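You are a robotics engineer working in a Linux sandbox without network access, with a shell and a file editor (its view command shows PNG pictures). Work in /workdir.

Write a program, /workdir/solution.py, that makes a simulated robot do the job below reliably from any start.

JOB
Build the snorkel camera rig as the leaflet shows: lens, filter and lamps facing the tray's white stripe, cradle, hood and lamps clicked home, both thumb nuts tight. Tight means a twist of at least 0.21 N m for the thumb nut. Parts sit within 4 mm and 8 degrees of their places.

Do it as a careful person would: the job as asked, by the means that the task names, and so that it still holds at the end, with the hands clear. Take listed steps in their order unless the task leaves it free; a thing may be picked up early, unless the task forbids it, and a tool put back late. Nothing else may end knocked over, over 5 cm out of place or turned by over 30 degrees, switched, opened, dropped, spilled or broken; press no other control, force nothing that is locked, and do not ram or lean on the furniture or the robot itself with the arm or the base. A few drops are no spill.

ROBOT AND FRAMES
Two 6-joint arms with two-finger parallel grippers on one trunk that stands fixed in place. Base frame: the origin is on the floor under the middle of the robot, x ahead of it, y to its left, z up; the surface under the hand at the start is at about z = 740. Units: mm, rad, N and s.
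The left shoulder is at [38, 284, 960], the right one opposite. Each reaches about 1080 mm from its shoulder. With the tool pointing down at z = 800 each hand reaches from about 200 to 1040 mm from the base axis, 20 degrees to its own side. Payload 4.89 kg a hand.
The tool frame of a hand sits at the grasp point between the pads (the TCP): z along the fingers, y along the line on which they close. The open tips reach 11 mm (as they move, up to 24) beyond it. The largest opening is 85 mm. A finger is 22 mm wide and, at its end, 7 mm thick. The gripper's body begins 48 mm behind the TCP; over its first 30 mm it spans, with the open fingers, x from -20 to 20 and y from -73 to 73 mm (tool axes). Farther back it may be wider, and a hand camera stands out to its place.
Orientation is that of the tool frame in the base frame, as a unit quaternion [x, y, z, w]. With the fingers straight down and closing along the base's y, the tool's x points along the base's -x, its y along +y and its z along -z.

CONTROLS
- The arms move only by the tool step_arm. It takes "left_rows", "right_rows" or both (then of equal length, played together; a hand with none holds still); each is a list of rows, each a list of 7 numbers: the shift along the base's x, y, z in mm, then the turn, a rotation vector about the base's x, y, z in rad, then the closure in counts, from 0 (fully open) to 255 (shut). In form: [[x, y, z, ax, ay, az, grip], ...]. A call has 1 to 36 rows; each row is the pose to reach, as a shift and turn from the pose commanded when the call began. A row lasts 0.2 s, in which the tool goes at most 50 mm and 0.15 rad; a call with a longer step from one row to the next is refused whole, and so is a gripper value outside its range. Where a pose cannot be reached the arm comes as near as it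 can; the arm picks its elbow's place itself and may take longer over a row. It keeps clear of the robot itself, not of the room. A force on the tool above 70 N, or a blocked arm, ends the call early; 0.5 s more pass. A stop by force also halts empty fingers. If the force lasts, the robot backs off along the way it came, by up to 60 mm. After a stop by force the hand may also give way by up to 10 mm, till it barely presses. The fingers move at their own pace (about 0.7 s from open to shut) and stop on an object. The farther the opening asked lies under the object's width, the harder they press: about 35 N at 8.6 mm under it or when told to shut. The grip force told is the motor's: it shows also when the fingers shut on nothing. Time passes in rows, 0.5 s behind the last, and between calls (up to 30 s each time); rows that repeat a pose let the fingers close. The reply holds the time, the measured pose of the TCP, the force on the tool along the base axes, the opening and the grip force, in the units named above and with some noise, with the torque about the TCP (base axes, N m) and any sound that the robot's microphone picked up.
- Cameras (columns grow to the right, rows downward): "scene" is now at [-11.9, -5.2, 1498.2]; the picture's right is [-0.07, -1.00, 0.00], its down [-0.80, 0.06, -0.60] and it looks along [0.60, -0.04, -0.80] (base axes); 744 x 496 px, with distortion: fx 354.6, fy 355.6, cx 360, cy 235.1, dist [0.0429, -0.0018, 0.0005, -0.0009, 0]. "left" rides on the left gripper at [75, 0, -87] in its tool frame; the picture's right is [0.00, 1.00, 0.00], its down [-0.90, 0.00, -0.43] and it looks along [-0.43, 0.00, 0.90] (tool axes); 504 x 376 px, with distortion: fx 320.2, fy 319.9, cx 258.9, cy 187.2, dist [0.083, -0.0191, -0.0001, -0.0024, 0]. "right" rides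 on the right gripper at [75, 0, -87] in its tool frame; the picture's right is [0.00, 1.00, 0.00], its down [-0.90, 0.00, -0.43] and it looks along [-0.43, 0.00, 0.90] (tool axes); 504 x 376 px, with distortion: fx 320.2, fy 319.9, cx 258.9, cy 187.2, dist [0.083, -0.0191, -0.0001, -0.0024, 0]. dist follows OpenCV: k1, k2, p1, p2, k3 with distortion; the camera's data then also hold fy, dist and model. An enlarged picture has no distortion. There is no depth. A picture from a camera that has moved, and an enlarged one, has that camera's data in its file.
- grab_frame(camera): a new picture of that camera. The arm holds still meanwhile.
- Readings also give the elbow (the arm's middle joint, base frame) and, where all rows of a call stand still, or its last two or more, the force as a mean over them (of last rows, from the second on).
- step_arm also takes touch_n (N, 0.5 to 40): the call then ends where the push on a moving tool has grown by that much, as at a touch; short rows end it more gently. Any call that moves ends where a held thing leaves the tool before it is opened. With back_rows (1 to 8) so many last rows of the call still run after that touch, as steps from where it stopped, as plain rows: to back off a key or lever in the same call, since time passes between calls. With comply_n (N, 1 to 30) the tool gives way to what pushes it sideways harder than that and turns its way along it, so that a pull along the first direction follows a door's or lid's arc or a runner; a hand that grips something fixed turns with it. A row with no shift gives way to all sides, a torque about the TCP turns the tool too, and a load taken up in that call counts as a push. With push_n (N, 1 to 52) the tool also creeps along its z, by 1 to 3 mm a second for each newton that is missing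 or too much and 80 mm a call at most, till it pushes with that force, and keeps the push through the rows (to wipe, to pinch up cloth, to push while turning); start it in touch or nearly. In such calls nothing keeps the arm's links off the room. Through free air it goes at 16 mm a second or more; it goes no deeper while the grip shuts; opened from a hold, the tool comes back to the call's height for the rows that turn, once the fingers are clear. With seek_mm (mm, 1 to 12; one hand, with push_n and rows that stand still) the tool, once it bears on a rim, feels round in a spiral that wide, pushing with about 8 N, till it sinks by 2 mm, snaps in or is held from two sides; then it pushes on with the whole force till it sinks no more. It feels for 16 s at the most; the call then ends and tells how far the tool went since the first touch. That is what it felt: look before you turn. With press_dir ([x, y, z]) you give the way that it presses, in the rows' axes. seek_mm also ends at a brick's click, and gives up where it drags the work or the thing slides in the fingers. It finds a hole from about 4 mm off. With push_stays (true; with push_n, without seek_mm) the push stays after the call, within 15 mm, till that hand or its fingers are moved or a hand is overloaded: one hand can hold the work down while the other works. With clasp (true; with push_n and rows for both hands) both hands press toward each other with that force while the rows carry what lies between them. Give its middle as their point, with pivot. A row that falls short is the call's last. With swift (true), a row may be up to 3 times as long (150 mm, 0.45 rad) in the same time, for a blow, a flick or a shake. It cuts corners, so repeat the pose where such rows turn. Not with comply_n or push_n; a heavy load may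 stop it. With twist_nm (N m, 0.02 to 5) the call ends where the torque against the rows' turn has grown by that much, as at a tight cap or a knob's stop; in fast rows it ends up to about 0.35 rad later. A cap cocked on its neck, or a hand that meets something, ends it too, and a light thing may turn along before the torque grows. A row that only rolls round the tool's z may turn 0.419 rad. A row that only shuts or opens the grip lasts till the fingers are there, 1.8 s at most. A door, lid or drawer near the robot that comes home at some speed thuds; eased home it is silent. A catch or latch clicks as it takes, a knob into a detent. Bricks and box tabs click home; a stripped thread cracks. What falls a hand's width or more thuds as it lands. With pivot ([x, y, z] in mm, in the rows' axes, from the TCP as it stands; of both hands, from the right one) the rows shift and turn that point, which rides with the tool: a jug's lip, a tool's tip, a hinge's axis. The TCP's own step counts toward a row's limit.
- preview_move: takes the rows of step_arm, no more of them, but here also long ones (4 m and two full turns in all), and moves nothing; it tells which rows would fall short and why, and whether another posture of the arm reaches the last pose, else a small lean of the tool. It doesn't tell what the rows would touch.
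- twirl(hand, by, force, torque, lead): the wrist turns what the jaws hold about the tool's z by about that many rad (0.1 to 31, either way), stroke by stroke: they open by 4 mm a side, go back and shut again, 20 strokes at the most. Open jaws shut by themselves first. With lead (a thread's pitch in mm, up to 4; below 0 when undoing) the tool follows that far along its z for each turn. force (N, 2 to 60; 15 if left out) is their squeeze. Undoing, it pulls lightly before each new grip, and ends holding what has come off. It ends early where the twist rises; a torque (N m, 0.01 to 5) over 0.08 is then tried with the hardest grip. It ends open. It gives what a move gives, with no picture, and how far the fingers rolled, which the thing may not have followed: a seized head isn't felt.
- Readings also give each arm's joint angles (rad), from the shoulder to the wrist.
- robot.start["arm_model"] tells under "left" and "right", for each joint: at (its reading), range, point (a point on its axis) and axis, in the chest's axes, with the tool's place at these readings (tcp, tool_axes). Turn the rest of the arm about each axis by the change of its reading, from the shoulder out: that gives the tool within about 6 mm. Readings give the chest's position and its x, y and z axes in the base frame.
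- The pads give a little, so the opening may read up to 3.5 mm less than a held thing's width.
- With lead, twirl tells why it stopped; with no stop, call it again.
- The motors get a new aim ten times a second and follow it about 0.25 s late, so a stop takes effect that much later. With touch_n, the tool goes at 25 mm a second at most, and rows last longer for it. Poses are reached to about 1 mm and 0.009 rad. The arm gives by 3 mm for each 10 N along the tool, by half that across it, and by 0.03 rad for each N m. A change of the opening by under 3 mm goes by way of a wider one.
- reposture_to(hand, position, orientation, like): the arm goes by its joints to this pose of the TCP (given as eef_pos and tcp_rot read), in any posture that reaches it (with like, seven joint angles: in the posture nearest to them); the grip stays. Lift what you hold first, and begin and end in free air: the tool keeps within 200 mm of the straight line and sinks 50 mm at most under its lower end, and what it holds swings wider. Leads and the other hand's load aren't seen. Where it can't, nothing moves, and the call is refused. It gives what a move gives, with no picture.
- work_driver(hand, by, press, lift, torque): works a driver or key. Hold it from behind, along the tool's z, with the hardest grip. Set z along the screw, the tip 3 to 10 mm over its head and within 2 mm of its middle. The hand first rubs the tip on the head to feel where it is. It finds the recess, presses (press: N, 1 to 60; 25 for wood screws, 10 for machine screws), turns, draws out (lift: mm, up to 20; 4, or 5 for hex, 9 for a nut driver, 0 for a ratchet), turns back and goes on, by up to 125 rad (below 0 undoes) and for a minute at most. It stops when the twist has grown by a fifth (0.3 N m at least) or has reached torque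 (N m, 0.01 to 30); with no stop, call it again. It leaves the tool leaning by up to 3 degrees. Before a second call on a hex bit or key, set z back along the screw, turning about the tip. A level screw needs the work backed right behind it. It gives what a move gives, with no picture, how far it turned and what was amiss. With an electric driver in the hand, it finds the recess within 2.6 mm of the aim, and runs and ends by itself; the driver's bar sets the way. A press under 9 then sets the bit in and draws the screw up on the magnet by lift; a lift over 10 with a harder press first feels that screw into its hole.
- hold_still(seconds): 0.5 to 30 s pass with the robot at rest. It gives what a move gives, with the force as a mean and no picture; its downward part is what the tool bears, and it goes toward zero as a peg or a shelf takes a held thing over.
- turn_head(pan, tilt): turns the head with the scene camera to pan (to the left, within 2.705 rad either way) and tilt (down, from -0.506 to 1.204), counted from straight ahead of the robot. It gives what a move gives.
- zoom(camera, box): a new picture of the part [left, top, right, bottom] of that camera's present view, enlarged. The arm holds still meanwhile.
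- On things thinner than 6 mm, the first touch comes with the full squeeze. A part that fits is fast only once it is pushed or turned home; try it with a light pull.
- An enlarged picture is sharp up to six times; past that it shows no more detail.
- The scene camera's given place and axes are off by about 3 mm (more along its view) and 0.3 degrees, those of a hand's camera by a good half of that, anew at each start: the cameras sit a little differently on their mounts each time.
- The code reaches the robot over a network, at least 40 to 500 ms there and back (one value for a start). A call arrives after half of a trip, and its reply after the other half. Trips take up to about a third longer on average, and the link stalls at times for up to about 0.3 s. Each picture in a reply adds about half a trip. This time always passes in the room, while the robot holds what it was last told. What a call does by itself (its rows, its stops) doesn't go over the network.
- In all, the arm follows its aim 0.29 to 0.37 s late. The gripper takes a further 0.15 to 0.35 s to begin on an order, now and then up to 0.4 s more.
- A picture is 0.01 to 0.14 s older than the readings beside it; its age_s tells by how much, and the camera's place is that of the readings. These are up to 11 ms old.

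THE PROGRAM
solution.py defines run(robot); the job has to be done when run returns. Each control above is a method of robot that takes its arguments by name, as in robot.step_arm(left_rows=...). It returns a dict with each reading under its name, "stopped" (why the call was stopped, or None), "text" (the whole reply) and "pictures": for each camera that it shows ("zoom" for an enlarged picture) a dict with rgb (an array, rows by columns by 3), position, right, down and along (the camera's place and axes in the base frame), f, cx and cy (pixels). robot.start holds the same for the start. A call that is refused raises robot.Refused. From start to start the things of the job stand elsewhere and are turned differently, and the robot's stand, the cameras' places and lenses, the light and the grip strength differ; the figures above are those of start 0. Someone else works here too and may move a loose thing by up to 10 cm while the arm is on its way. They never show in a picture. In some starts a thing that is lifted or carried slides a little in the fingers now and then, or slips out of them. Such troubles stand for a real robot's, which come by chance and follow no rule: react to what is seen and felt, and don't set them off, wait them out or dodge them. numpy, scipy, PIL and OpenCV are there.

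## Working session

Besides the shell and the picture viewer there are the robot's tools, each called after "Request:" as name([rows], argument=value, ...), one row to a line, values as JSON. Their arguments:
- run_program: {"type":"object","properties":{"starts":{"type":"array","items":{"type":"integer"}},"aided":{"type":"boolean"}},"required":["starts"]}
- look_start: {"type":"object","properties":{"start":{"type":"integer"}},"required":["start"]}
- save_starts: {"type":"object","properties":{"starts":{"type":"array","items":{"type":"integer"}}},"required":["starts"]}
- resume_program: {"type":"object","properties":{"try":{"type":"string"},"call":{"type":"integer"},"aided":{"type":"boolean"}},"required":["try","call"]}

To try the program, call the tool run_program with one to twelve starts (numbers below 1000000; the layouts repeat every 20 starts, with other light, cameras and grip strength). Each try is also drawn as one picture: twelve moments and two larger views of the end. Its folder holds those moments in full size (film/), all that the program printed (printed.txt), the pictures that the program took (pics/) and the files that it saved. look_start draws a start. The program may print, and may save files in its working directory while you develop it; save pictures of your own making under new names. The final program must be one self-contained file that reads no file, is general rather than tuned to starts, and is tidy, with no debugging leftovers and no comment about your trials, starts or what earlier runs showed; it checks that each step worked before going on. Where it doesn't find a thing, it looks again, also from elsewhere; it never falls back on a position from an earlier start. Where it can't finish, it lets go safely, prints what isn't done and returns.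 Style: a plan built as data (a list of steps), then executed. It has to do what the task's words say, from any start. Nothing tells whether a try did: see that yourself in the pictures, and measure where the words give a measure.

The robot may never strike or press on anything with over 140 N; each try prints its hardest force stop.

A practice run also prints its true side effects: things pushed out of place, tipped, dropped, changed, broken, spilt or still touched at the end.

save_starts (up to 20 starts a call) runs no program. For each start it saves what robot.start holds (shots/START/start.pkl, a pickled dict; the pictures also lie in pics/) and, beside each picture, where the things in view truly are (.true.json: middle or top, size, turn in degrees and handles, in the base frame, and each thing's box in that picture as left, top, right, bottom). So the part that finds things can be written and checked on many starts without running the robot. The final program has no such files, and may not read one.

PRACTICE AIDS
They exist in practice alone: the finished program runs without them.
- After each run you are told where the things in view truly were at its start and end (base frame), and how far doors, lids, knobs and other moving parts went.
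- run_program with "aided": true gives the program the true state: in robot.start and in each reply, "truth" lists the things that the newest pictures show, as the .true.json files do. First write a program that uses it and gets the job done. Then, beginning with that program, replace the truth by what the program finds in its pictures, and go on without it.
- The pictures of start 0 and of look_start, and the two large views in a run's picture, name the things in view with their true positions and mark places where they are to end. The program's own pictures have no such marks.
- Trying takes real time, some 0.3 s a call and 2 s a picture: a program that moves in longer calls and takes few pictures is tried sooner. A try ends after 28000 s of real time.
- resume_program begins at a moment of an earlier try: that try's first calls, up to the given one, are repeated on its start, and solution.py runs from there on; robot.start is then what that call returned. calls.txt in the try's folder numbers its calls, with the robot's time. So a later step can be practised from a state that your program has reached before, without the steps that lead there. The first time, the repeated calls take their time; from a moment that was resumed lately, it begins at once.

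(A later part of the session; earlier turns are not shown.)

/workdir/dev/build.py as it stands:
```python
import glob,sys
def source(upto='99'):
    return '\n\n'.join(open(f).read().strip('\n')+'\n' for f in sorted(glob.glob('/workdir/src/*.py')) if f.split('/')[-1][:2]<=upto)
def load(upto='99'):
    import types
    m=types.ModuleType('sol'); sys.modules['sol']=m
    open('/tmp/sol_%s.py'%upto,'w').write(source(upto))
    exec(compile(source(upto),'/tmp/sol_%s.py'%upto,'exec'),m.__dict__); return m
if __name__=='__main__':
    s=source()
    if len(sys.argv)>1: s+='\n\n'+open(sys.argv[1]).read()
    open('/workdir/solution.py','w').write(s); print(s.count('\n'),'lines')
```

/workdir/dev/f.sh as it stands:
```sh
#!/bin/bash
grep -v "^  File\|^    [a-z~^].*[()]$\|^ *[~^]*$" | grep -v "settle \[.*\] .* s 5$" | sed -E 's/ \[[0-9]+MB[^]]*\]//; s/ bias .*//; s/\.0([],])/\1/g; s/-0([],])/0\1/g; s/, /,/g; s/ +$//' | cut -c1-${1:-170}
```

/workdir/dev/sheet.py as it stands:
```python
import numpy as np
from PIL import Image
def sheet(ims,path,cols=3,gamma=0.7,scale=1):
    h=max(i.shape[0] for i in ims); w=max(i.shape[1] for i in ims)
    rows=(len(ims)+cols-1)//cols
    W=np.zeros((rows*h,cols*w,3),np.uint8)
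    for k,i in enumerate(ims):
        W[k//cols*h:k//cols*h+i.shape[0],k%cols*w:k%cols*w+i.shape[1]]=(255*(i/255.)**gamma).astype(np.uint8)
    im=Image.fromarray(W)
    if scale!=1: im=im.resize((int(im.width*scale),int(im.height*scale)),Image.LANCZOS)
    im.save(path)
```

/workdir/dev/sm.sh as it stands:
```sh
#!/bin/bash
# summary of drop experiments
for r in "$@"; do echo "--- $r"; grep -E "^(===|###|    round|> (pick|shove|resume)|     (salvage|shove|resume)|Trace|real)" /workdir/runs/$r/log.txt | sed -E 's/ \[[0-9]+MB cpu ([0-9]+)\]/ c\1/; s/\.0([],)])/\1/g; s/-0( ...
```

```bash
cd /workdir; cat runs/030_start9/log.txt | dev/f.sh 200 | awk '/=== drop bar/{f=1} f' | sed -n 60,90p; echo ------; cat runs/030_start11/log.txt | dev/f.sh 200 | awk '/=== drop nut/{f=1} f' | head -100
```

```text
     resume False
> salvage bar
> pick bar left tilt -9 effort 1.0 w 28.0
  471 1127s l n18 [488.4,6.3,1008.8] F [0,0,-1] w 44.7
  472 1129s l n6 [491,15,978.4] F [0,1,0] w 44.7
> confirm left bar
  473 look confirm
     settle ['bar'] d [-0.36,-0.94,0] [0,0,-0.003] share 0.80 s 1.0
  474 1130s l n2 [491,15,978.6] F [0,0,0] w 44.7
  475 1132s l n4 [491,14.8,945.8] F [0,1,1] w 44.7  {'touch_n': 7}
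> confirm left bar
  476 look confirm
     settle ['bar'] d [-0.22,-0.06,0] [0,0,0] share 0.80 s 1.0
  477 1135s l n5 [490.2,14.7,904.5] F [0,0,0] w 44.7  {'touch_n': 7}
  478 1136s l n1 [490,15.2,903.6] F [0,0,0] w 44.7
  479 1137s l n1 [490,15.2,903.7] F [0,0,1] w 28.1
> put_away left
  480 1139s l n4 [488.7,15.5,973.5] F [1,0,-18] w 28.1 bar@[-0.75,-1.7,213.11]
> set_down left
  481 1144s l n15 [590.9,271.8,941.8] F [-2,2,-10] w 28.1 bar@[279.25,-2.24,181.08]
  482 1145s l n4 [589.9,269.8,850.3] F [0,4,2] w 28.1 bar@[276.76,-1.64,89.58]
> measure_hold left
  483 look measure_hold
     settle ['bar'] d [-0.25,0.25,-0.15] [0.011,0.001,0.011] share 0.70 s 0.4
  484 1147s l n2 [588.3,270.2,848.4] F [-1,6,2] w 28.1 bar@[276.29,-0.25,87.48]
> measure_hold left
  485 look measure_hold
     settle ['bar'] d [0.49,0.07,0.3] [-0.003,-0.002,0.002] share 0.47 s 0.4
### bar: the left hand can't put the bar there
> recover
> put_away left
------
=== drop nut 45 [162.8,1.1,177.1]
  550 1280s r n1 [619.5,-211.2,942.8] F [0,0,1] w 43.6 nut@[163.04,1.25,177.1]   {'heard': 'thud'}
  551 1282s r n3 [619.5,-211.2,942.8] F [0,0,0] w 43.6 nut@[163.04,1.25,177.1]
  552 1283s r n1 [619.5,-211.2,942.8] F [0,0,0] w 0.2 nut@[163.04,1.25,177.1]
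### nut: the nut is no longer in the right hand
> recover
> survey
  553 1286s r n12 [399.3,-597.5,1080.8] F [0,0,1] w 0.2
    [('leaflet',[1000,41,741,-85]),('tray',[579,-54,741,-76]),('bar',[579,-54,839,104]),('stand',[721,232,741,-65]),('hood',[579,-54,765,-76]),('cradle',[579,-54,755,-76]),('camera',[577,-47,765,-76])
> measure_tray right
  559 1301s r n14 [521,-64.7,1001.8] F [1,0,0] w 0.2
  560 look measure_tray
     settle ['tray'] d [-0.12,0.04,0] [0,0,0.002] share 0.65 s 3.0
> find_part nut
> inspect nut
  561 1305s r n14 [620.4,-158.2,916.4] F [0,-1,0] w 85.2
  562 look inspect
  563 1307s r n2 [621.4,-157,941.9] F [0,0,0] w 85.2
  564 1311s r n14 [561.9,-220.9,938.7] F [0,-1,0] w 85.2
  565 1312s r n2 [562.3,-219.5,916.2] F [1,0,0] w 85.2
  566 look inspect
  567 1316s r n14 [630,-248.6,880.8] F [0,-1,0] w 85.2
  568 look inspect
    round [619,-212,748] True [618.8,-212.2,747.8] up [0,0,1] x [0.98,-0.22,0] home [([619,-211,747],-17,0),([691,-317,747],-109,0)]
> pick nut right tilt 0 effort 2.2 w 30.0
  569 1329s r n15 [690.6,-317.2,851.4] F [0,0,0] w 45.8
> locate right nut
  570 look locate
     settle ['nut'] d [-0.11,0.04,0] [0,0,-0.003] share 0.54 s 2.0
    at [690.8,-317.4,740.8,-3.7]
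  571 1331s r n2 [690.6,-318.5,850.3] F [0,1,0] w 45.8
  572 1334s r n7 [692.2,-316.3,784.7] F [0,0,0] w 45.8  {'touch_n': 7}
> confirm right nut
  573 look confirm
     settle ['nut'] d [0.07,0.23,0] [0,0,0] share 0.70 s 1.0
  574 1336s r n2 [691.5,-317.2,766.1] F [0,0,0] w 45.8  {'touch_n': 7}
  575 1337s r n1 [690.4,-317.2,766.1] F [0,0,0] w 45.8
  576 1340s r n1 [690.4,-317.2,765.4] F [0,0,1] w 28.8
> seat right nut
  577 1341s r n5 [689.7,-315.9,856.3] F [0,0,-1] w 28.8 nut@[282.32,45.22,90.9]
  578 1343s r n3 [689.6,-316,940.6] F [0,0,0] w 28.8 nut@[282.39,45.1,175.2]
  579 1345s r n5 [606.8,-170.1,957.3] F [0,0,-1] w 28.8 nut@[120.37,-0.27,191.9]
> measure_hold right
  580 look measure_hold
     settle ['nut'] d [-0.12,0.07,0.17] [0,-0.001,0] share 0.77 s 0.4
> aim right
  581 look aim
     settle ['tray'] d [-0.8,0.27,-0.08] [0,0,-0.001] share 0.68 s 0.6
  582 1348s r n2 [606.8,-168,957.3] F [0,0,-1] w 28.8 nut@[118.16,0.13,192.03]
  583 1350s r n5 [607,-168.3,935.7] F [0,1,-1] w 28.8 nut@[118.33,0.52,170.44] {'touch_n': 5}
  584 1351s r n2 [607.1,-168.3,931.5] F [-1,-1,0] w 28.8 nut@[118.56,0.29,166.23] {'touch_n': 5}
  585 1354s r n13 [606.4,-167.7,908.7] F [0,0,1] w 28.8 nut@[117.76,-0.24,143.43] {'touch_n': 5} TOUCH
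  586 1355s r n5 [606.4,-167.8,908.6] F [0,-1,0] w 28.8 nut@[117.87,-0.17,143.33] {'touch_n': 5} TOUCH
  587 1358s r n10 [606.3,-167.8,908.6] F [-1,-3,5] w 28.8 nut@[117.8,-0.26,143.33] {'push_n': 4}
  588 1360s r n1 [606.3,-167.8,908.6] F [0,0,0] w 37.7
  589 1361s r n1 [607.3,-168,907.5] F [-1,0,0] w 37.7
   ?? ['fingers rolled: 18.326','strokes: 7']
  590 1426s r n0 [607.2,-167.8,905.3] F [1,0,0] w 43.0  {'by': 22,'force': 15,'torque': 0.3,'lead': 1.0}  {'fingers rolled': 18.326,'strokes': 7}
   ?? ['fingers rolled: 15.708','strokes: 6']
  591 1491s r n0 [607.5,-167.5,902.1] F [0,0,0] w 43.0  {'by': 22,'force': 15,'torque': 0.3,'lead': 1.0}  {'fingers rolled': 15.708,'strokes': 6}
   ?? ['fingers rolled: 3.962','strokes: 4']
  592 1527s r n0 [606.8,-168.1,901.5] F [0,0,0] w 43.6  {'by': 22,'force': 15,'torque': 0.3,'lead': 1.0} the twist at the wrist rose to the torque asked for {'fingers rolled': 3.962,'strokes': 4}
  593 1528s r n3 [606.7,-168.1,932.9] F [0,0,-1] w 43.6
> is_seated right nut
> measure_tray right
  594 1530s r n6 [521.6,-67.4,1002.7] F [0,0,1] w 43.6
  595 look measure_tray
     settle ['tray'] d [0.22,-0.38,0] [0,0,-0.002] share 0.64 s 3.0
     settle ['nut'] d [-0.37,1.24,-0.12] [0,0,-0.001] share 0.67 s 1
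> relay nut
> pick nut right tilt -39 effort 5.7 w 30.0
  596 1552s r n14 [621.6,-219.2,942] F [-1,0,0] w 46.5
> locate right nut
  597 look locate
     settle ['nut'] d [0,0,0] [0,0,0] share 0.00 s 4.0
### nut: the nut is not where it was
> recover
> survey
  598 1556s r n16 [400,-600.1,1079.3] F [0,-1,0] w 46.5
    [('leaflet',[1000,41,741,-85]),('tray',[579,-55,741,-76]),('bar',[579,-55,839,104]),('stand',[721,232,741,-65]),('hood',[579,-55,765,-76]),('cradle',[579,-55,755,-76]),('camera',[577,-49,765,-76])
> measure_tray right
  604 1575s r n14 [523.4,-68.6,1002] F [0,-1,0] w 46.8
  605 look measure_tray
     settle ['tray'] d [4.55,1.39,0] [0,0,-0.002] share 0.39 s 3.0
> locate right tray
  606 look locate
     settle ['tray'] d [4.41,1.41,0] [0,0,-0.002] share 0.43 s 4.0
     settle ['tray'] d [0.12,-0.14,0] [0,0,0.001] share 0.65 s 2.0
    at [578,-53.4,740.8,-76.2]
     settle ['tray'] d [0,0,0] [0,0,0] share 0.65 s 1.0
> relay nut
> pick nut right tilt -39 effort 5.6 w 30.0
  607 1610s r n14 [621.5,-218.4,928] F [0,0,1] w 46.8
> locate right nut
  608 look locate
     settle ['nut'] d [-0.46,-0.04,0] [0,0,-0.001] share 0.42 s 2.0
    at [587.5,-199.2,740.8,107.5]
### nut: the nut has moved
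> recover
> survey
```

```bash
cd /workdir; cat runs/030_start11/log.txt | dev/f.sh 170 | awk '/=== drop nut/{f=1} f' | sed -n 101,240p | grep -v "^    \[(" | grep -E "^(###|>|===|    round|    at|     (salv|shove|relay|resume))" | head -80; cat dev/q5.py dev/q6.py dev/crop.py
```

```text
> measure_tray right
> find_part nut
> inspect nut
    round [619,-212,748] True [618.7,-211.9,747.8] up [0,0,1] x [-0.22,-0.97,0] home [([619,-211,747],-17,0),([607,-168,883],-118,0)]
> relay nut
> pick nut right tilt -39 effort 7.6 w 30.0
> locate right nut
### nut: the nut is not where it was
> recover
> survey
> measure_tray right
> find_part nut
> inspect nut
    round [619,-212,748] True [618.9,-212.2,747.8] up [0,0,1] x [0.16,0.99,0] home [([619,-211,747],-17,0),([607,-168,883],-118,0)]
> relay nut
> pick nut right tilt -39 effort 9.8 w 30.0
> locate right nut
### nut: the nut is not where it was
> recover
> survey
> measure_tray right
> find_part nut
> inspect nut
    round [619,-212,748] True [618.9,-212,747.8] up [0,0,1] x [1,0.04,0] home [([619,-211,747],-17,0),([607,-168,883],-118,0)]
> relay nut
> pick nut right tilt -39 effort 11.6 w 30.0
> locate right nut
    at [588.6,-199.8,740.8,107.3]
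### nut: the nut has moved
> recover
> survey
> measure_tray right
> find_part nut
> inspect nut
    round [619,-212,748] True [618.8,-212.2,747.8] up [0,0,1] x [-0.16,-0.99,0] home [([619,-211,747],-17,0),([607,-168,883],-118,0)]
> relay nut
> pick nut right tilt -39 effort 13.9 w 30.0
> locate right nut
### nut: the nut is not where it was
=== FAILED nut Stuck('found no way to mount the nut')
> withdraw
import sys; sys.path.insert(0,'dev')
import build,views,data,sheet,numpy as np
m=build.load()
ims=[]
for p in sys.argv[3:]:
    v=views.load(m,'runs/%s/v%04d.pkl'%(sys.argv[1],int(p)))
    items=[(m.SHAPES[k],T) for k,T,c in v.d['things'] if k in sys.argv[2].split(',') and T is not None]
    ims.append(data.draw(m,v,items,1))
sheet.sheet(ims,'pics/q5.png',3,1)
"""plain sheet of saved views: q6.py RUN:n RUN:n ..."""
import sys,pickle; sys.path.insert(0,'dev')
import sheet,numpy as np
ims=[]
for a in sys.argv[1:]:
    r,n=a.split(':'); ims.append((255*(pickle.load(open('runs/%s/v%04d.pkl'%(r,int(n)),'rb'))['rgb']/255)**.8).astype(np.uint8))
sheet.sheet(ims,'pics/q5.png',3,1)
"""crop.py kind half RUN:n ... -> pics/crop.png: enlarged crops round the (held or nearest) part"""
import sys; sys.path.insert(0,'dev'); import build,views,sheet,numpy as np,cv2
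m=build.load('31')
ims=[]
for a in sys.argv[1:]:
    kind,r,n=a.split(':'); v=views.load(m,f'runs/{r}/v{int(n):04d}.pkl'); s=m.SHAPES[kind]
    c=[p for k,p,car in v.d['things'] if k==kind and p is not None and car!='tray']
    p=min(c,key=lambda p:np.linalg.norm(p[:3,3]-v.d['tool'][:3,3]))
    L=m.apply(m.inverse(v.camera),m.apply(p,s.middle)); uv=L[:2]/L[2]*v.f+v.centre; h=s.radius*1.5/L[2]*v.f
    M=np.array([[2*h/400,0,uv[0]-h],[0,2*h/400,uv[1]-h]])
    ims.append(cv2.warpAffine(v.rgb.astype(np.uint8),M,(400,400),flags=cv2.INTER_CUBIC|cv2.WARP_INVERSE_MAP))
sheet.sheet(ims,'pics/crop.png',4,0.7)
```

```bash
cd /workdir; export OMP_NUM_THREADS=1 OPENBLAS_NUM_THREADS=1; python dev/q6.py 030_start11:562 030_start11:566 030_start11:568 030_start11:597 030_start11:608 030_start11:560
```

```text
(no output)
```

View /workdir/pics/q5.png

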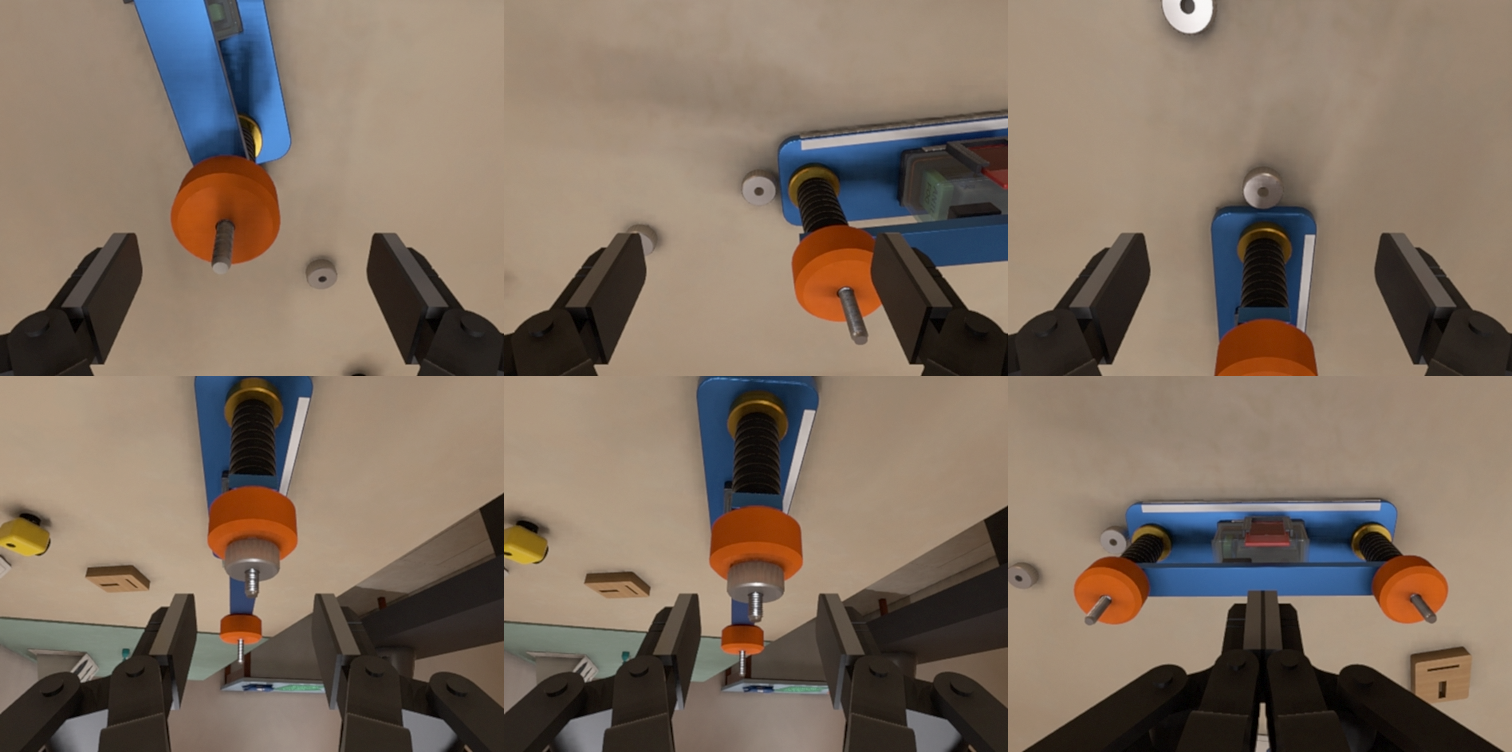

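```bash
cd /workdir; cat runs/030_start17/log.txt | dev/f.sh 170 | grep -v "^    \[(" | awk '/> resume/{f=1} f' | head -40; dev/sm.sh 030_start17 030_start3 030_start4 | head -90
```

```text
> resume cradle cradle
> pick cradle left tilt 0 effort 1.0 w 39.6
  56 143s l n18 [609.2,63.8,875.6] F [1,0,0] w 55.9
  57 144s l n5 [623.8,77.7,858.6] F [0,0,-1] w 55.9
> confirm left cradle
  58 look confirm
     settle ['cradle'] d [1.29,-0.52,0] [0,0,-0.006] share 0.73 s 1.0
  59 146s l n2 [623.9,78.5,857.5] F [0,0,-1] w 55.9
  60 148s l n6 [624.4,77.7,806.7] F [0,0,1] w 55.9  {'touch_n': 7}
> confirm left cradle
  61 look confirm
     settle ['cradle'] d [0.48,-0.38,0] [0,0,0] share 0.70 s 1.0
  62 150s l n2 [624.5,77.4,787.8] F [0,0,0] w 55.9  {'touch_n': 7}
  63 151s l n1 [624.6,77.6,786.4] F [-1,-1,0] w 55.9
  64 153s l n1 [624.5,77.8,786.7] F [-3,0,0] w 39.9    {'heard': 'snap'}
  65 156s l n10 [624.5,77.8,786.7] F [-6,2,10] w 39.9 cradle@[-0.65,-1.46,14.46] {'push_n': 10}
  66 159s l n10 [624.5,77.8,786.7] F [-9,4,21] w 39.9 cradle@[-0.65,-1.46,14.46] {'push_n': 20}
  67 161s l n8 [624.5,77.8,786.7] F [-2,4,7] w 39.9 cradle@[-0.65,-1.46,14.46] {'touch_n': 4}
  68 163s l n5 [625.9,77.6,863.8] F [0,0,-9] w 39.9 cradle@[-0.66,-2.87,91.56]
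> seat left cradle
  69 164s l n2 [622.8,78.7,857.8] F [1,0,-9] w 39.9 cradle@[0.01,0.35,85.56]
> measure_hold left
  70 look measure_hold
     settle ['cradle'] d [-0.25,0.41,0.02] [0.001,0.002,0.003] share 0.69 s 0.4
> aim left
  71 look aim
     settle ['tray'] d [0.01,1.25,-0.17] [0,0,-0.001] share 0.21 s 0.6
> measure_tray left
  72 168s l n10 [679.9,90.5,999.5] F [0,0,-9] w 39.9 cradle@[19.67,-54.8,227.58]
  73 look measure_tray
     settle ['tray'] d [4.02,4.31,0] [0,0,0.006] share 0.05 s 3.0
> locate left tray
  74 look locate
     settle ['tray'] d [3.55,5.48,0] [0,0,0.017] share 0.05 s 4.0
### cradle: the tray is not where it was
> recover
> put_away left
> set_down left
  75 175s l n17 [499.1,-150.2,937.8] F [0,0,-1] w 39.9 cradle@[-243.24,91.74,166]   {'heard': 'pop,thud'}
  76 176s l n3 [498.8,-150.7,858.3] F [0,0,0] w 39.9 cradle@[-244.15,91.86,86.49]
--- 030_start17
> pick cradle c33 left tilt 0 effort 1.6 w 39.6
=== drop cradle 45 [1.2,-1.1,129.9]
### cradle: the cradle is no longer in the left hand
    round [567,63,755] True [624.7,78.8,766.4] up [0,0,1] x [0.14,0.99,0] UPSET [([625,79,767],82,0)]
> resume cradle cradle c48
> pick cradle c49 left tilt 0 effort 1.0 w 39.6
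### cradle: the tray is not where it was
    round [504,-148,752] True [500.4,-149.5,751.9] up [0,0,1] x [-0.71,0.71,0] home [([501,-149,752],135,0)]
> pick cradle c69 right tilt -0 effort 1.6 w 39.6
=== done cradle
> pick camera c73 left tilt 0 effort 2.1 w 58.4
=== drop camera 4 [-7.3,-1,88.5]
### camera: the camera is no longer in the left hand
    round [742,3,755] True [660.3,35.5,786.2] up [0.02,0,1] x [0.99,0.15,0.02] UPSET [([666,37,822],8,0),([660,35,785],8,0)]
> resume camera camera c93
> pick camera c94 left tilt 0 effort 1.1 w 58.4
     resume True
=== done camera
> pick insert c95 left tilt 0 effort 2.7 w 31.2
=== drop insert 4 [34.2,2.1,100.4]
### insert: the insert is no longer in the left hand
    round [712,-75,760] True [712.6,-72.2,755.5] up [0,1,0] x [-0.97,-0.25,0] UPSET [([713,-72,755],15,90)]
> resume insert insert c111
     resume False
> pick insert c120 right tilt -0 effort 0.8 w 40.2
     salvage True
    round [590,-120,756] True [589,-119.9,755.5] up [0,-1,0] x [1,0,0] UPSET [([590,-120,755],0,90)]
> resume insert insert c129
     resume False
> pick insert c135 right tilt -30 effort 1.5 w 8.0
     salvage True
    round [500,-120,760] True [499,-119.6,760] up [0,0,1] x [0.71,0.71,0] home [([500,-120,760],45,0)]
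> pick insert c146 left tilt 0 effort 2.1 w 31.2
=== done insert
> pick hood c149 left tilt 0 effort 1.5 w 47.4
=== drop hood 25 [6.8,24.9,93.8]
### hood: the hood is no longer in the left hand
    round [660,258,771] True [660.5,259.7,770.8] up [0,0,1] x [0.62,-0.79,0] home [([661,260,771],-53,0)]
> pick hood c168 left tilt 0 effort 1.4 w 47.4
=== done hood
> pick filter c173 left tilt 0 effort 2.2 w 3.0
=== drop filter 45 [-7.2,-27.2,129.8]
### filter: the filter is no longer in the left hand
    round [661,10,769] True [660.3,7.9,799] up [0.06,0.13,0.99] x [-0.99,-0.15,0.06] UPSET [([662,10,799],9,0)]
> resume filter filter c189
     resume False
     salvage False
> resume filter filter c190
     resume False
     salvage False
> shove filter c192
     shove False
> resume filter filter c193
     resume False
     salvage False
> shove filter c195
     shove False
Traceback (most recent call last):
=== FAILED filter Stuck('found no way to mount the filter')
--- 030_start3
> pick cradle c34 left tilt 0 effort 1.7 w 39.6
=== drop cradle 25 [-13.2,21.7,84.8]
### cradle: the cradle is no longer in the left hand
    round [649,-120,753] True [633.6,-115.9,769.5] up [0,-0.15,0.99] x [0.98,0.19,0] UPSET [([633,-116,768],11,9)]
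> resume cradle cradle c50
     resume False
> pick cradle c54 right tilt 0 effort 1.5 w 39.6
     salvage True
    round [560,0,753] True [561.3,-0.2,753.2] up [0,0,1] x [0.71,0.7,0] home [([561,0,752],45,0)]
> pick cradle c66 right tilt -0 effort 1.3 w 39.6
=== done cradle
> pick camera c70 right tilt 0 effort 1.7 w 58.4
=== drop camera 45 [17.5,39.2,85.9]
### camera: the camera is no longer in the right hand
    round [731,-25,756] True [685.8,-22.7,770.6] up [-1,0,0] x [0,0,-1] UPSET [([651,-140,822],10,0),([686,-23,769],34,90)]
> resume camera camera c86
     resume False
> pick camera c95 left tilt -30 effort 1.0 w 30.9
     salvage True
    round [560,210,763] True [560.6,209.5,762.6] up [0,0,1] x [0.01,1,0] home [([651,-140,822],10,0),([560,209,761],90,0)]
> pick camera c109 left tilt -0 effort 1.6 w 58.4
=== done camera
> pick insert c111 left tilt 0 effort 2.8 w 31.2
=== drop insert 45 [47.5,41.8,99]
### insert: the insert is no longer in the left hand
    round [672,23,756] True [670.9,24.6,756.8] up [0,1,0] x [0.98,0.17,0] UPSET [([671,25,755],10,90)]
> resume insert insert c128
     resume False
> pick insert c136 right tilt -30 effort 1.8 w 8.0
```

```bash
cd /workdir; sed -n 1,253p src/10_geometry.py | grep -n "def \|^class \|^[A-Z_]* =" ; grep -n "def \|^class " src/30_fit.py src/21_gripper.py src/22_arm.py; cat dev/r9.py dev/ed.py
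```

```text
13:class Trouble(Exception):
17:class NoWay(Trouble):
21:class Stuck(Exception):
30:CUBE_TURNS = Rotation.create_group("O")
33:def pose(shift=(0, 0, 0), turn=(0, 0, 0)):
40:def frame(origin, x, y, z):
46:def grid(*axes):
50:def planar(moves):
60:def spatial(shifts, turns):
67:def inverse(T):
71:def apply(T, points):
75:def shifted(T, by):
79:def turn_between(A, B):
84:def heading(T):
88:def wrap(angle):
92:def norm(v, axis=-1):
96:def unit(v):
104:class Solid:
107:    def __init__(self, corners, paint, hollow=False, spacing=1.5):
127:    def moved(self, T):
130:    def span(self, starts, eye, grow):
137:    def scatter(self, count):
147:    def distance(self, points):
151:def block(paint, x, y, z, radius=0.0, bevel=(0, 0), soft=False, axis=2, **more):
168:def disc(paint, radius, span, at=(0, 0), axis=2, **more):
175:def both(half, middle=0.0):
179:DIRECTIONS = unit(np.array([d for d in itertools.product(range(-2, 3), repeat=3) if np.abs(d).max() == 2], float))
182:class Shape:
183:    def __init__(self, *solids):
194:    def hides(self, points, eye, slack=0.15):
206:    def outline(self, eye):
213:    def skin(self):
228:    def cloud(self):
233:    def bottom(self, T):
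236:    def top(self, T):
239:    def turned(self, T, turn):
243:    def holds(self, points):
246:    def distance(self, points):
250:def distance_moved(shape, A, B):
src/30_fit.py:5:def sample(image, uv):
src/30_fit.py:13:class View:
src/30_fit.py:16:    def __init__(self, picture, mount=np.eye(4)):
src/30_fit.py:26:    def pixels(self, local):
src/30_fit.py:29:    def project(self, points):
src/30_fit.py:32:    def reach(self, point):
src/30_fit.py:35:    def inside(self, uv, margin=0):
src/30_fit.py:38:    def at_height(self, uv, z):
src/30_fit.py:43:    def silhouette(self, solid, T):
src/30_fit.py:48:    def shadow(self, capsules):
src/30_fit.py:56:    def blocked(self, points):
src/30_fit.py:67:    def edge_strength(self, uv, normals, blur):
src/30_fit.py:77:    def edges(self, shape, T, margin=4):
src/30_fit.py:83:    def edge_lines(self, shape, seen_as, index):
src/30_fit.py:92:class Match:
src/30_fit.py:95:    def __init__(self, view, shape, seen_as, reach):
src/30_fit.py:110:    def offsets(self, seen_as):
src/30_fit.py:114:    def pull(self, offsets, spread):
src/30_fit.py:122:def fit(sightings, sigma, spreads=(1.6, 0.9, 0.5, 0.3), start=None):
src/30_fit.py:137:        def offsets(x):
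src/30_fit.py:151:def settle(views, shape, T, sigma, spreads, about=None):
src/30_fit.py:156:    def moved(x):
src/30_fit.py:163:def trace(view, shape, T, reach, turn):
src/30_fit.py:180:def stitch(pictures):
src/21_gripper.py:10:def fingertip(opening):
src/21_gripper.py:15:def pad(opening, side, layers=((0, 1.55), (1.55, 6.67))):
src/21_gripper.py:25:def jaws(opening):
src/21_gripper.py:37:def hand_shape(opening):
src/22_arm.py:5:def tool_pose(place, yaw, tilt=0.0):
src/22_arm.py:10:class Posture:
src/22_arm.py:13:    def __init__(self, side, T):
"""replay inspect (+ salvage planning with 's'): r9.py kinds [s] RUN..."""
import sys,re,time; sys.path.insert(0,'dev')
import r1,views,numpy as np,types
m=r1.m
def groups(run):
    L=open('runs/%s/log.txt'%run).read().split('\n')
    for i,l in enumerate(L):
        if l.startswith('> inspect'):
            ns=[]
            for x in L[i+1:]:
                g=re.match(r'  (\d+) look inspect',x)
                if g: ns.append(int(g[1]))
                if x.startswith('    round'): break
            g=re.match(r'    round (\[.*?\])',x)
            if g and ns: yield l.split()[2],ns,np.array(eval(g[1]))
NAME={'camera':'snorkel'}
class Stop(Exception): pass
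def setup(run,kind,ns,target):
    V=[views.load(m,'runs/%s/v%04d.pkl'%(run,n)) for n in ns]
    W=r1.scene(V[0]); B=m.Builder(types.SimpleNamespace(start={})); B.world.__dict__.update(W.__dict__); S=B.sight
    part=min([t for t in W.things if t.kind==kind],key=lambda t:0 if t.place is None else m.norm(t.place[:3,3]-target))
    it=iter(V); h=types.SimpleNamespace(side=V[0].d['side'],look=lambda:next(it)); n=[0]
    def face(*a): n[0]+=1; return n[0]<=len(V)
    S.face=face; S.nearer_hand=lambda T:h
    return B,part,V
if __name__=='__main__':
  for run in [a for a in sys.argv[2:] if a!='s']:
    for kind,ns,target in groups(run):
        if sys.argv[1]!='all' and kind not in sys.argv[1]: continue
        B,part,V=setup(run,kind,ns,target); t0=time.time(); ok=B.sight.inspect(part,target)
        tr=[(t['centre'],t['yaw'],t['tilt']) for t in V[-1].d['truth'] or [] if NAME.get(kind,kind) in t['name'] and m.norm(np.array(t['centre'])-target)<150]
        print(run,ns[0],kind,ok,*([np.round(m.apply(part.place,part.shape.middle),1),np.round(part.place[2,:3],2),'UPSET' if part.upset else 'home'] if ok else []),tr,'%.0fs'%(time.time()-t0),flush=True)
        if ok and part.upset and 's' in sys.argv:
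            def pick(p,c):
                T=c.place@c.grasp.tool; print('    pick',c.hand.side,'effort %.1f w %.1f play %.1f'%(c.effort,c.grasp.width,c.grasp.play),'tool up',np.round(T[2,:3],2),'in part',np.round(c.grasp.tool[:3,3]),np.round(c.grasp.tool[:3,2],1),end=' ')
                for g,(places,_) in enumerate(B.world.rests(p)):
                    e,P=m.handiest(m.Space(c.hand.side,B.world,p),p.kind,places,m.inverse(c.grasp.tool),0,[c.grasp.parting])
                    if e<np.inf: print('-> group',g,'effort %.1f'%e,np.round(P[2,:3]),'tool up',np.round((P@c.grasp.tool)[2,:3],2)); break
                raise Stop
            B.pick=pick; t0=time.time()
            try: print('    salvage',B.salvage(part))
            except Stop: pass
            print('    %.0fs'%(time.time()-t0))
def edit(p,*pairs):
    s=open(p).read()
    for a,b in pairs:
        if isinstance(a,tuple):
            i=s.index(a[0]); j=s.index(a[1],i) if a[1] else len(s); s=s[:i]+b+s[j:]
        else:
            assert s.count(a)==1,(p,a,s.count(a)); s=s.replace(a,b)
    open(p,'w').write(s)
```

```bash
cd /workdir; sed -n 179,253p src/10_geometry.py; sed -n 13,66p src/30_fit.py; sed -n 151,162p src/30_fit.py; cat src/22_arm.py; cat dev/fake.py; dev/sm.sh 030_start4 | head -20
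```

```text
DIRECTIONS = unit(np.array([d for d in itertools.product(range(-2, 3), repeat=3) if np.abs(d).max() == 2], float))


class Shape:
    def __init__(self, *solids):
        self.solids = solids
        self.filled = [s for s in solids if not s.hollow]
        self.hollows = [s for s in solids if s.hollow]
        self.corners = np.vstack([s.corners for s in self.filled])
        self.low, self.high = self.corners.min(0), self.corners.max(0)
        self.middle, self.half = (self.low + self.high) / 2, (self.high - self.low) / 2
        self.radius = norm(self.corners - self.middle).max()
        for name in ("points", "tangents", "lengths", "sides", "crease"):
            setattr(self, name, np.concatenate([getattr(s, name) for s in solids]))

    def hides(self, points, eye, slack=0.15):
        """Which points the shape hides from the eye (all in the shape's frame)."""
        hidden = np.zeros(len(points), bool)
        gaps = [s.span(points, eye, slack) for s in self.hollows]
        for solid in self.filled:
            enter, leave = solid.span(points, eye, -slack)
            through = enter < leave
            for gap_enter, gap_leave in gaps:
                through &= ~((gap_enter <= enter) & (leave <= gap_leave))
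            hidden |= through
        return hidden

    def outline(self, eye):
        """Indices of the edge samples that show from the eye, as creases or as contours."""
        facing = np.einsum("nkd,nd->nk", self.sides, eye - self.points) > 0
        drawn = np.flatnonzero(np.where(self.crease, facing.any(1), facing[:, 0] != facing[:, 1]))
        return drawn[~self.hides(self.points[drawn], eye)]

    @cached_property
    def skin(self):
        """Points on the surface in mixed order, their paints, and the area that each shows towards DIRECTIONS."""
        counts = np.array([np.clip(12 * np.sqrt(s.scatter(1)[2][0]), 200, 1500) for s in self.solids])
        counts = (counts * min(1, 6000 / counts.sum())).astype(int)
        points, normals, areas = map(np.concatenate, zip(*[s.scatter(n) for s, n in zip(self.solids, counts)]))
        paints = np.repeat([s.paint for s in self.solids], counts)
        real = self.holds(points - 0.05 * normals) & ~self.holds(points + 0.05 * normals)
        order = np.random.default_rng(0).permutation(np.flatnonzero(real))
        points, paints = points[order], paints[order]
        shown = np.maximum(DIRECTIONS @ normals[order].T, 0) * areas[order]
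        for direction, area in zip(DIRECTIONS, shown):
            area[area > 0] *= ~self.hides(points[area > 0], self.middle + 2000 * direction)
        return points, paints, shown.astype(np.float32)

    @cached_property
    def cloud(self):
        """Points some 4 mm apart on the surface."""
        points = np.vstack([self.points, self.skin[0]])
        return points[np.unique((points / 4).round(), axis=0, return_index=True)[1]]

    def bottom(self, T):
        return apply(T, self.corners)[:, 2].min()

    def top(self, T):
        return apply(T, self.corners)[:, 2].max()

    def turned(self, T, turn):
        """The pose T, turned about the shape's middle and its own axes."""
        return T @ pose(self.middle, turn) @ pose(-self.middle)

    def holds(self, points):
        return (self.distance(points) < 0) & np.all([s.distance(points) > 0 for s in self.hollows], 0)

    def distance(self, points):
        return np.min([s.distance(points) for s in self.filled], 0)


def distance_moved(shape, A, B):
    return norm(apply(A, shape.corners) - apply(B, shape.corners)).max()


class View:
    """An enlarged picture (these have no distortion) with its camera's pose."""

    def __init__(self, picture, mount=np.eye(4)):
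        axes = np.column_stack([picture["right"], picture["down"], picture["along"]])
        self.told = frame(picture["position"], *Rotation.from_matrix(axes).as_matrix().T)
        self.camera = self.told @ mount
        self.rgb = np.asarray(picture["rgb"], np.float32)
        self.f, self.centre = picture["f"], np.array([picture["cx"], picture["cy"]]) - 0.5
        self.size = np.array(self.rgb.shape[1::-1])
        self.fixtures, self.blockers = [], []   # the robot and the things that may hide a shape, as (shape, pose)
        self._slopes = {}

    def pixels(self, local):
        return self.f * local[..., :2] / np.maximum(local[..., 2:], 1) + self.centre

    def project(self, points):
        return self.pixels(apply(inverse(self.camera), points))

    def reach(self, point):
        return norm(point - self.camera[:3, 3])

    def inside(self, uv, margin=0):
        return ((uv >= margin) & (uv <= self.size - 1 - margin)).all(-1)

    def at_height(self, uv, z):
        flat = (np.asarray(uv, float) - self.centre) / self.f
        rays = np.concatenate([flat, np.ones_like(flat[..., :1])], -1) @ self.camera[:3, :3].T
        return self.camera[:3, 3] + rays * (z - self.camera[2, 3]) / np.minimum(rays[..., 2:], -1e-3)

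    def silhouette(self, solid, T):
        mask = np.zeros(self.size[::-1], np.uint8)
        cv2.fillConvexPoly(mask, cv2.convexHull(self.project(apply(T, solid.corners)).clip(-2e4, 2e4).round().astype(np.int32)), 1)
        return cv2.dilate(mask, np.ones((3, 3))) > 0

    def shadow(self, capsules):
        mask = np.zeros(self.size[::-1], np.uint8)
        for a, b, radius in capsules:
            points = apply(inverse(self.camera), np.vstack([a + radius * DIRECTIONS, b + radius * DIRECTIONS]))
            if (points[:, 2] > 20).any():
                cv2.fillConvexPoly(mask, cv2.convexHull(self.pixels(points[points[:, 2] > 20]).round().astype(np.int32)), 1)
        return mask > 0

    def blocked(self, points):
        """Which of these points (base frame) lie behind a known thing."""
        hidden = np.zeros(len(points), bool)
        eye = self.camera[:3, 3]
        rays = unit(points - eye)
        for shape, T in self.fixtures + self.blockers:
            near = norm(np.cross(rays, apply(T, shape.middle) - eye)) < shape.radius
            if near.any():
                hidden[near] |= shape.hides(apply(inverse(T), points[near]), apply(inverse(T), eye), 0.0)
        return hidden

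def settle(views, shape, T, sigma, spreads, about=None):
    """Lays a shape on its edges; sigma is how far it may shift and turn, in its own frame or the given one."""
    about = T if about is None else about
    free = np.flatnonzero(sigma)

    def moved(x):
        return about @ pose(*(x @ np.eye(6)[free]).reshape(2, 3)) @ inverse(about) @ T

    x, found = fit(lambda x: [(view, shape, inverse(view.camera) @ moved(x)) for view in views], np.array(sigma)[free], spreads)
    return moved(x), found


SIDES = {"left": 1, "right": -1}
UPPER_ARM, FOREARM, WRIST_ROLL = 425.0, 392.0, 3.05


def tool_pose(place, yaw, tilt=0.0):
    """Fingers down, the camera behind them; a tilt under zero takes the camera low and the tips ahead."""
    return pose(place, yaw * Z) @ np.diag([-1.0, 1, -1, 1]) @ pose(turn=tilt * Y)


class Posture:
    """How an arm stands for a pose of its tool."""

    def __init__(self, side, T):
        sign, along = SIDES[side], T[:3, 2]
        base, wrist = np.array([60, 420 * sign, 960]), T[:3, 3] - 242 * along
        out = wrist - base
        self.swing = np.arctan2(out[1], out[0]) + sign * np.arcsin(min(134 / norm(out[:2]), 1))
        ahead, across, _ = pose(turn=self.swing * Z)[:3, :3].T
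        link = unit(np.cross(along, across))
        knuckle = wrist - 100 * link
        forward, up = (knuckle - base) @ ahead, knuckle[2] - base[2]
        span = np.hypot(forward, up)
        stoop = np.arctan2(forward, up) - np.arccos(min((UPPER_ARM ** 2 + span ** 2 - FOREARM ** 2) / (2 * UPPER_ARM * span), 1))
        upper, inward = UPPER_ARM * (np.sin(stoop) * ahead + np.cos(stoop) * Z), -sign * across
        elbow, outer = base + 7 * inward + upper, knuckle - 127 * inward
        self.roll = np.arctan2(-T[:3, 0] @ np.cross(link, along), -T[:3, 0] @ link)
        self.spare = min(UPPER_ARM + FOREARM - span - 4, forward - 190, knuckle[0] - 190, sign * knuckle[1] + 330,
                         150 * (WRIST_ROLL - 0.06 - abs(self.roll)))
        self.shoulder = [(base - 170 * Z, base + 30 * Z, 80), (base, base + 138 * inward, 80),
                         (base + 138 * inward, base + 138 * inward + upper, 75)]
        self.limbs = [(elbow, outer, 55), (outer - 20 * inward, knuckle, 50), (knuckle - 25 * link, wrist, 50),
                      (wrist - 25 * along, wrist + 50 * along, 48)]
"""kinematic dry run of the whole plan with stubbed sight"""
import sys,time,pickle; sys.path.insert(0,'/workdir/dev')
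import build,numpy as np
from scipy.spatial.transform import Rotation as Ro
m=build.load('99')
class R:
    class Refused(Exception): pass
    def __init__(s,i):
        s.start=pickle.load(open(f'/workdir/shots/{i}/start.pkl','rb')); s.t=0; s.calls=0
        s.T={k:m.pose(s.start[k+'_eef_pos'],Ro.from_quat(s.start[k+'_tcp_rot']).as_rotvec()) for k in m.SIDES}; s.w={k:85 for k in m.SIDES}
    def reply(s,**k):
        s.calls+=1; d=dict(stopped=None); d.update(k)
        for h in m.SIDES: d.update({h+'_eef_pos':s.T[h][:3,3].tolist(),h+'_tcp_rot':Ro.from_matrix(s.T[h][:3,:3]).as_quat(),h+'_gripper_width':s.w[h]})
        return d
    def step_arm(s,**k):
        h='left' if 'left_rows' in k else 'right'; rows=k[h+'_rows']; T0=s.T[h]; hand=[x for x in s.B.hands if x.side==h][0]; assert len(rows)<=36
        s.t+=.8; prev=T0
        for r in rows:
            T=m.pose(turn=r[3:6])@T0; T[:3,3]=T0[:3,3]+r[:3]
            d=m.norm(T[:3,3]-prev[:3,3]); assert d<=50 and m.norm(m.turn_between(prev,T))<=.15,(d,m.norm(m.turn_between(prev,T)))
            assert m.Posture(h,T).spare>-3 and abs(m.Posture(h,T).roll-m.Posture(h,prev).roll)<1
            s.t+=max(.2,d/25 if 'touch_n' in k else 0); prev=T
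            s.T[h]=T
            if hand.held and 'touch_n' in k:
                z=(T@hand.held.local)[2,3]-s.floor
                if z<0: T[2,3]-=z; return s.reply(stopped='touch',heard='snap')
        s.w[h]=85*(1-r[6]/255) if r[6]<255 else s.next_w
        return s.reply()
    def twirl(s,**k): s.t+=160; return s.reply(stopped='torque')
def dry(i,world=None,verbose=True):
    r=R(i%20); B=r.B=m.Builder(r); S=B.sight; out=[]
    things,outline=world or pickle.load(open(f'/workdir/dev/world{i}.pkl','rb'))
    def survey():
        for h in B.hands: h.park()
        for t,(k,T) in zip(B.world.things,things):
            if t.carrier is None and t.local is None: t.local=T
        B.world.outline=outline
    def calibrate(scene):
        tray=B.world.tray; n=0
        for hand in B.hands:
            for yaw,tilt,distance in ((-1.9,.1,280),(0,-.35,330),(1.9,.1,280)):
                n+=S.face(hand,tray.place[:3,3]+50*m.Z,distance,m.Posture(hand.side,m.tool_pose(tray.place[:3,3],0)).swing+yaw,tilt)
        tray.doubt=0
        if n<6: out.append('CAL%d'%n)
    def measure_tray(hand):
        hand.look=lambda *a:None; S.refit=lambda v,t,*a:(t.place,1); m.Sight.measure_tray(S,hand)
    S.survey=survey; S.calibrate=calibrate; S.locate=lambda *a:None; S.confirm=lambda *a:None; S.locate_part=lambda *a:None; S.measure_hold=lambda *a:True; S.measure_tray=measure_tray; S.is_seated=lambda *a:True; S.aim=lambda *a:B.world.tray.place
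    pick,seat,sd=B.pick,B.seat,B.set_down
    def pick2(part,c):
        r.next_w=c.grasp.width; out.append('%s:%s%d/%.0f'%(part.kind[:3],c.hand.side[0],round(np.degrees(np.arcsin(c.grasp.tool[2,0]))),c.effort)); pick(part,c)
    def seat2(h,step,s_): r.floor=740+s_[2]+7.4*(step.kind=='nut'); seat(h,step,s_)
    def sd2(h,p,c): r.floor=740; out.append('RELAY'); sd(h,p,c)
    B.pick,B.seat,B.set_down=pick2,seat2,sd2
    m.print=lambda *a:out.append('['+' '.join(a)+']') if not a[0].startswith('done') else 0
    t0=time.time()
    try:
        B.prepare()
        for st in m.PLAN: B.do(st)
    except (m.Trouble,m.Stuck) as e: out.append('FAIL %s'%e)
    B.withdraw()
    o=[x for k,x in enumerate(out) if x not in out[max(0,k-1):k] or x[0]!='[']
    print(i,' '.join(o if verbose else [x for k,x in enumerate(o) if x[0] in '[FCR' or o[k+1:k+2]==['RELAY']])[:900],'| sim %.0f s, %d calls, cpu %.0f s'%(r.t,r.calls,time.time()-t0),flush=True)
if __name__=='__main__':
    for i in eval(sys.argv[1]): dry(i,verbose=len(sys.argv)<3)
--- 030_start4
> pick cradle c36 left tilt 0 effort 1.6 w 39.6
=== drop cradle 25 [1.7,-0.1,110.1]
### cradle: the cradle is no longer in the left hand
    round [619,286,755] True [720.8,48.5,771.1] up [-0.31,0.68,-0.66] x [0.08,0.95,-0.31] UPSET [([719,60,766],-90,0)]
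> resume cradle cradle c50
     resume False
     salvage False
> resume cradle cradle c51
     resume False
     salvage False
> shove cradle c52
     shove False
> resume cradle cradle c52
     resume False
     salvage False
> shove cradle c53
     shove False
Traceback (most recent call last):
=== FAILED cradle Stuck('found no way to mount the cradle')
```

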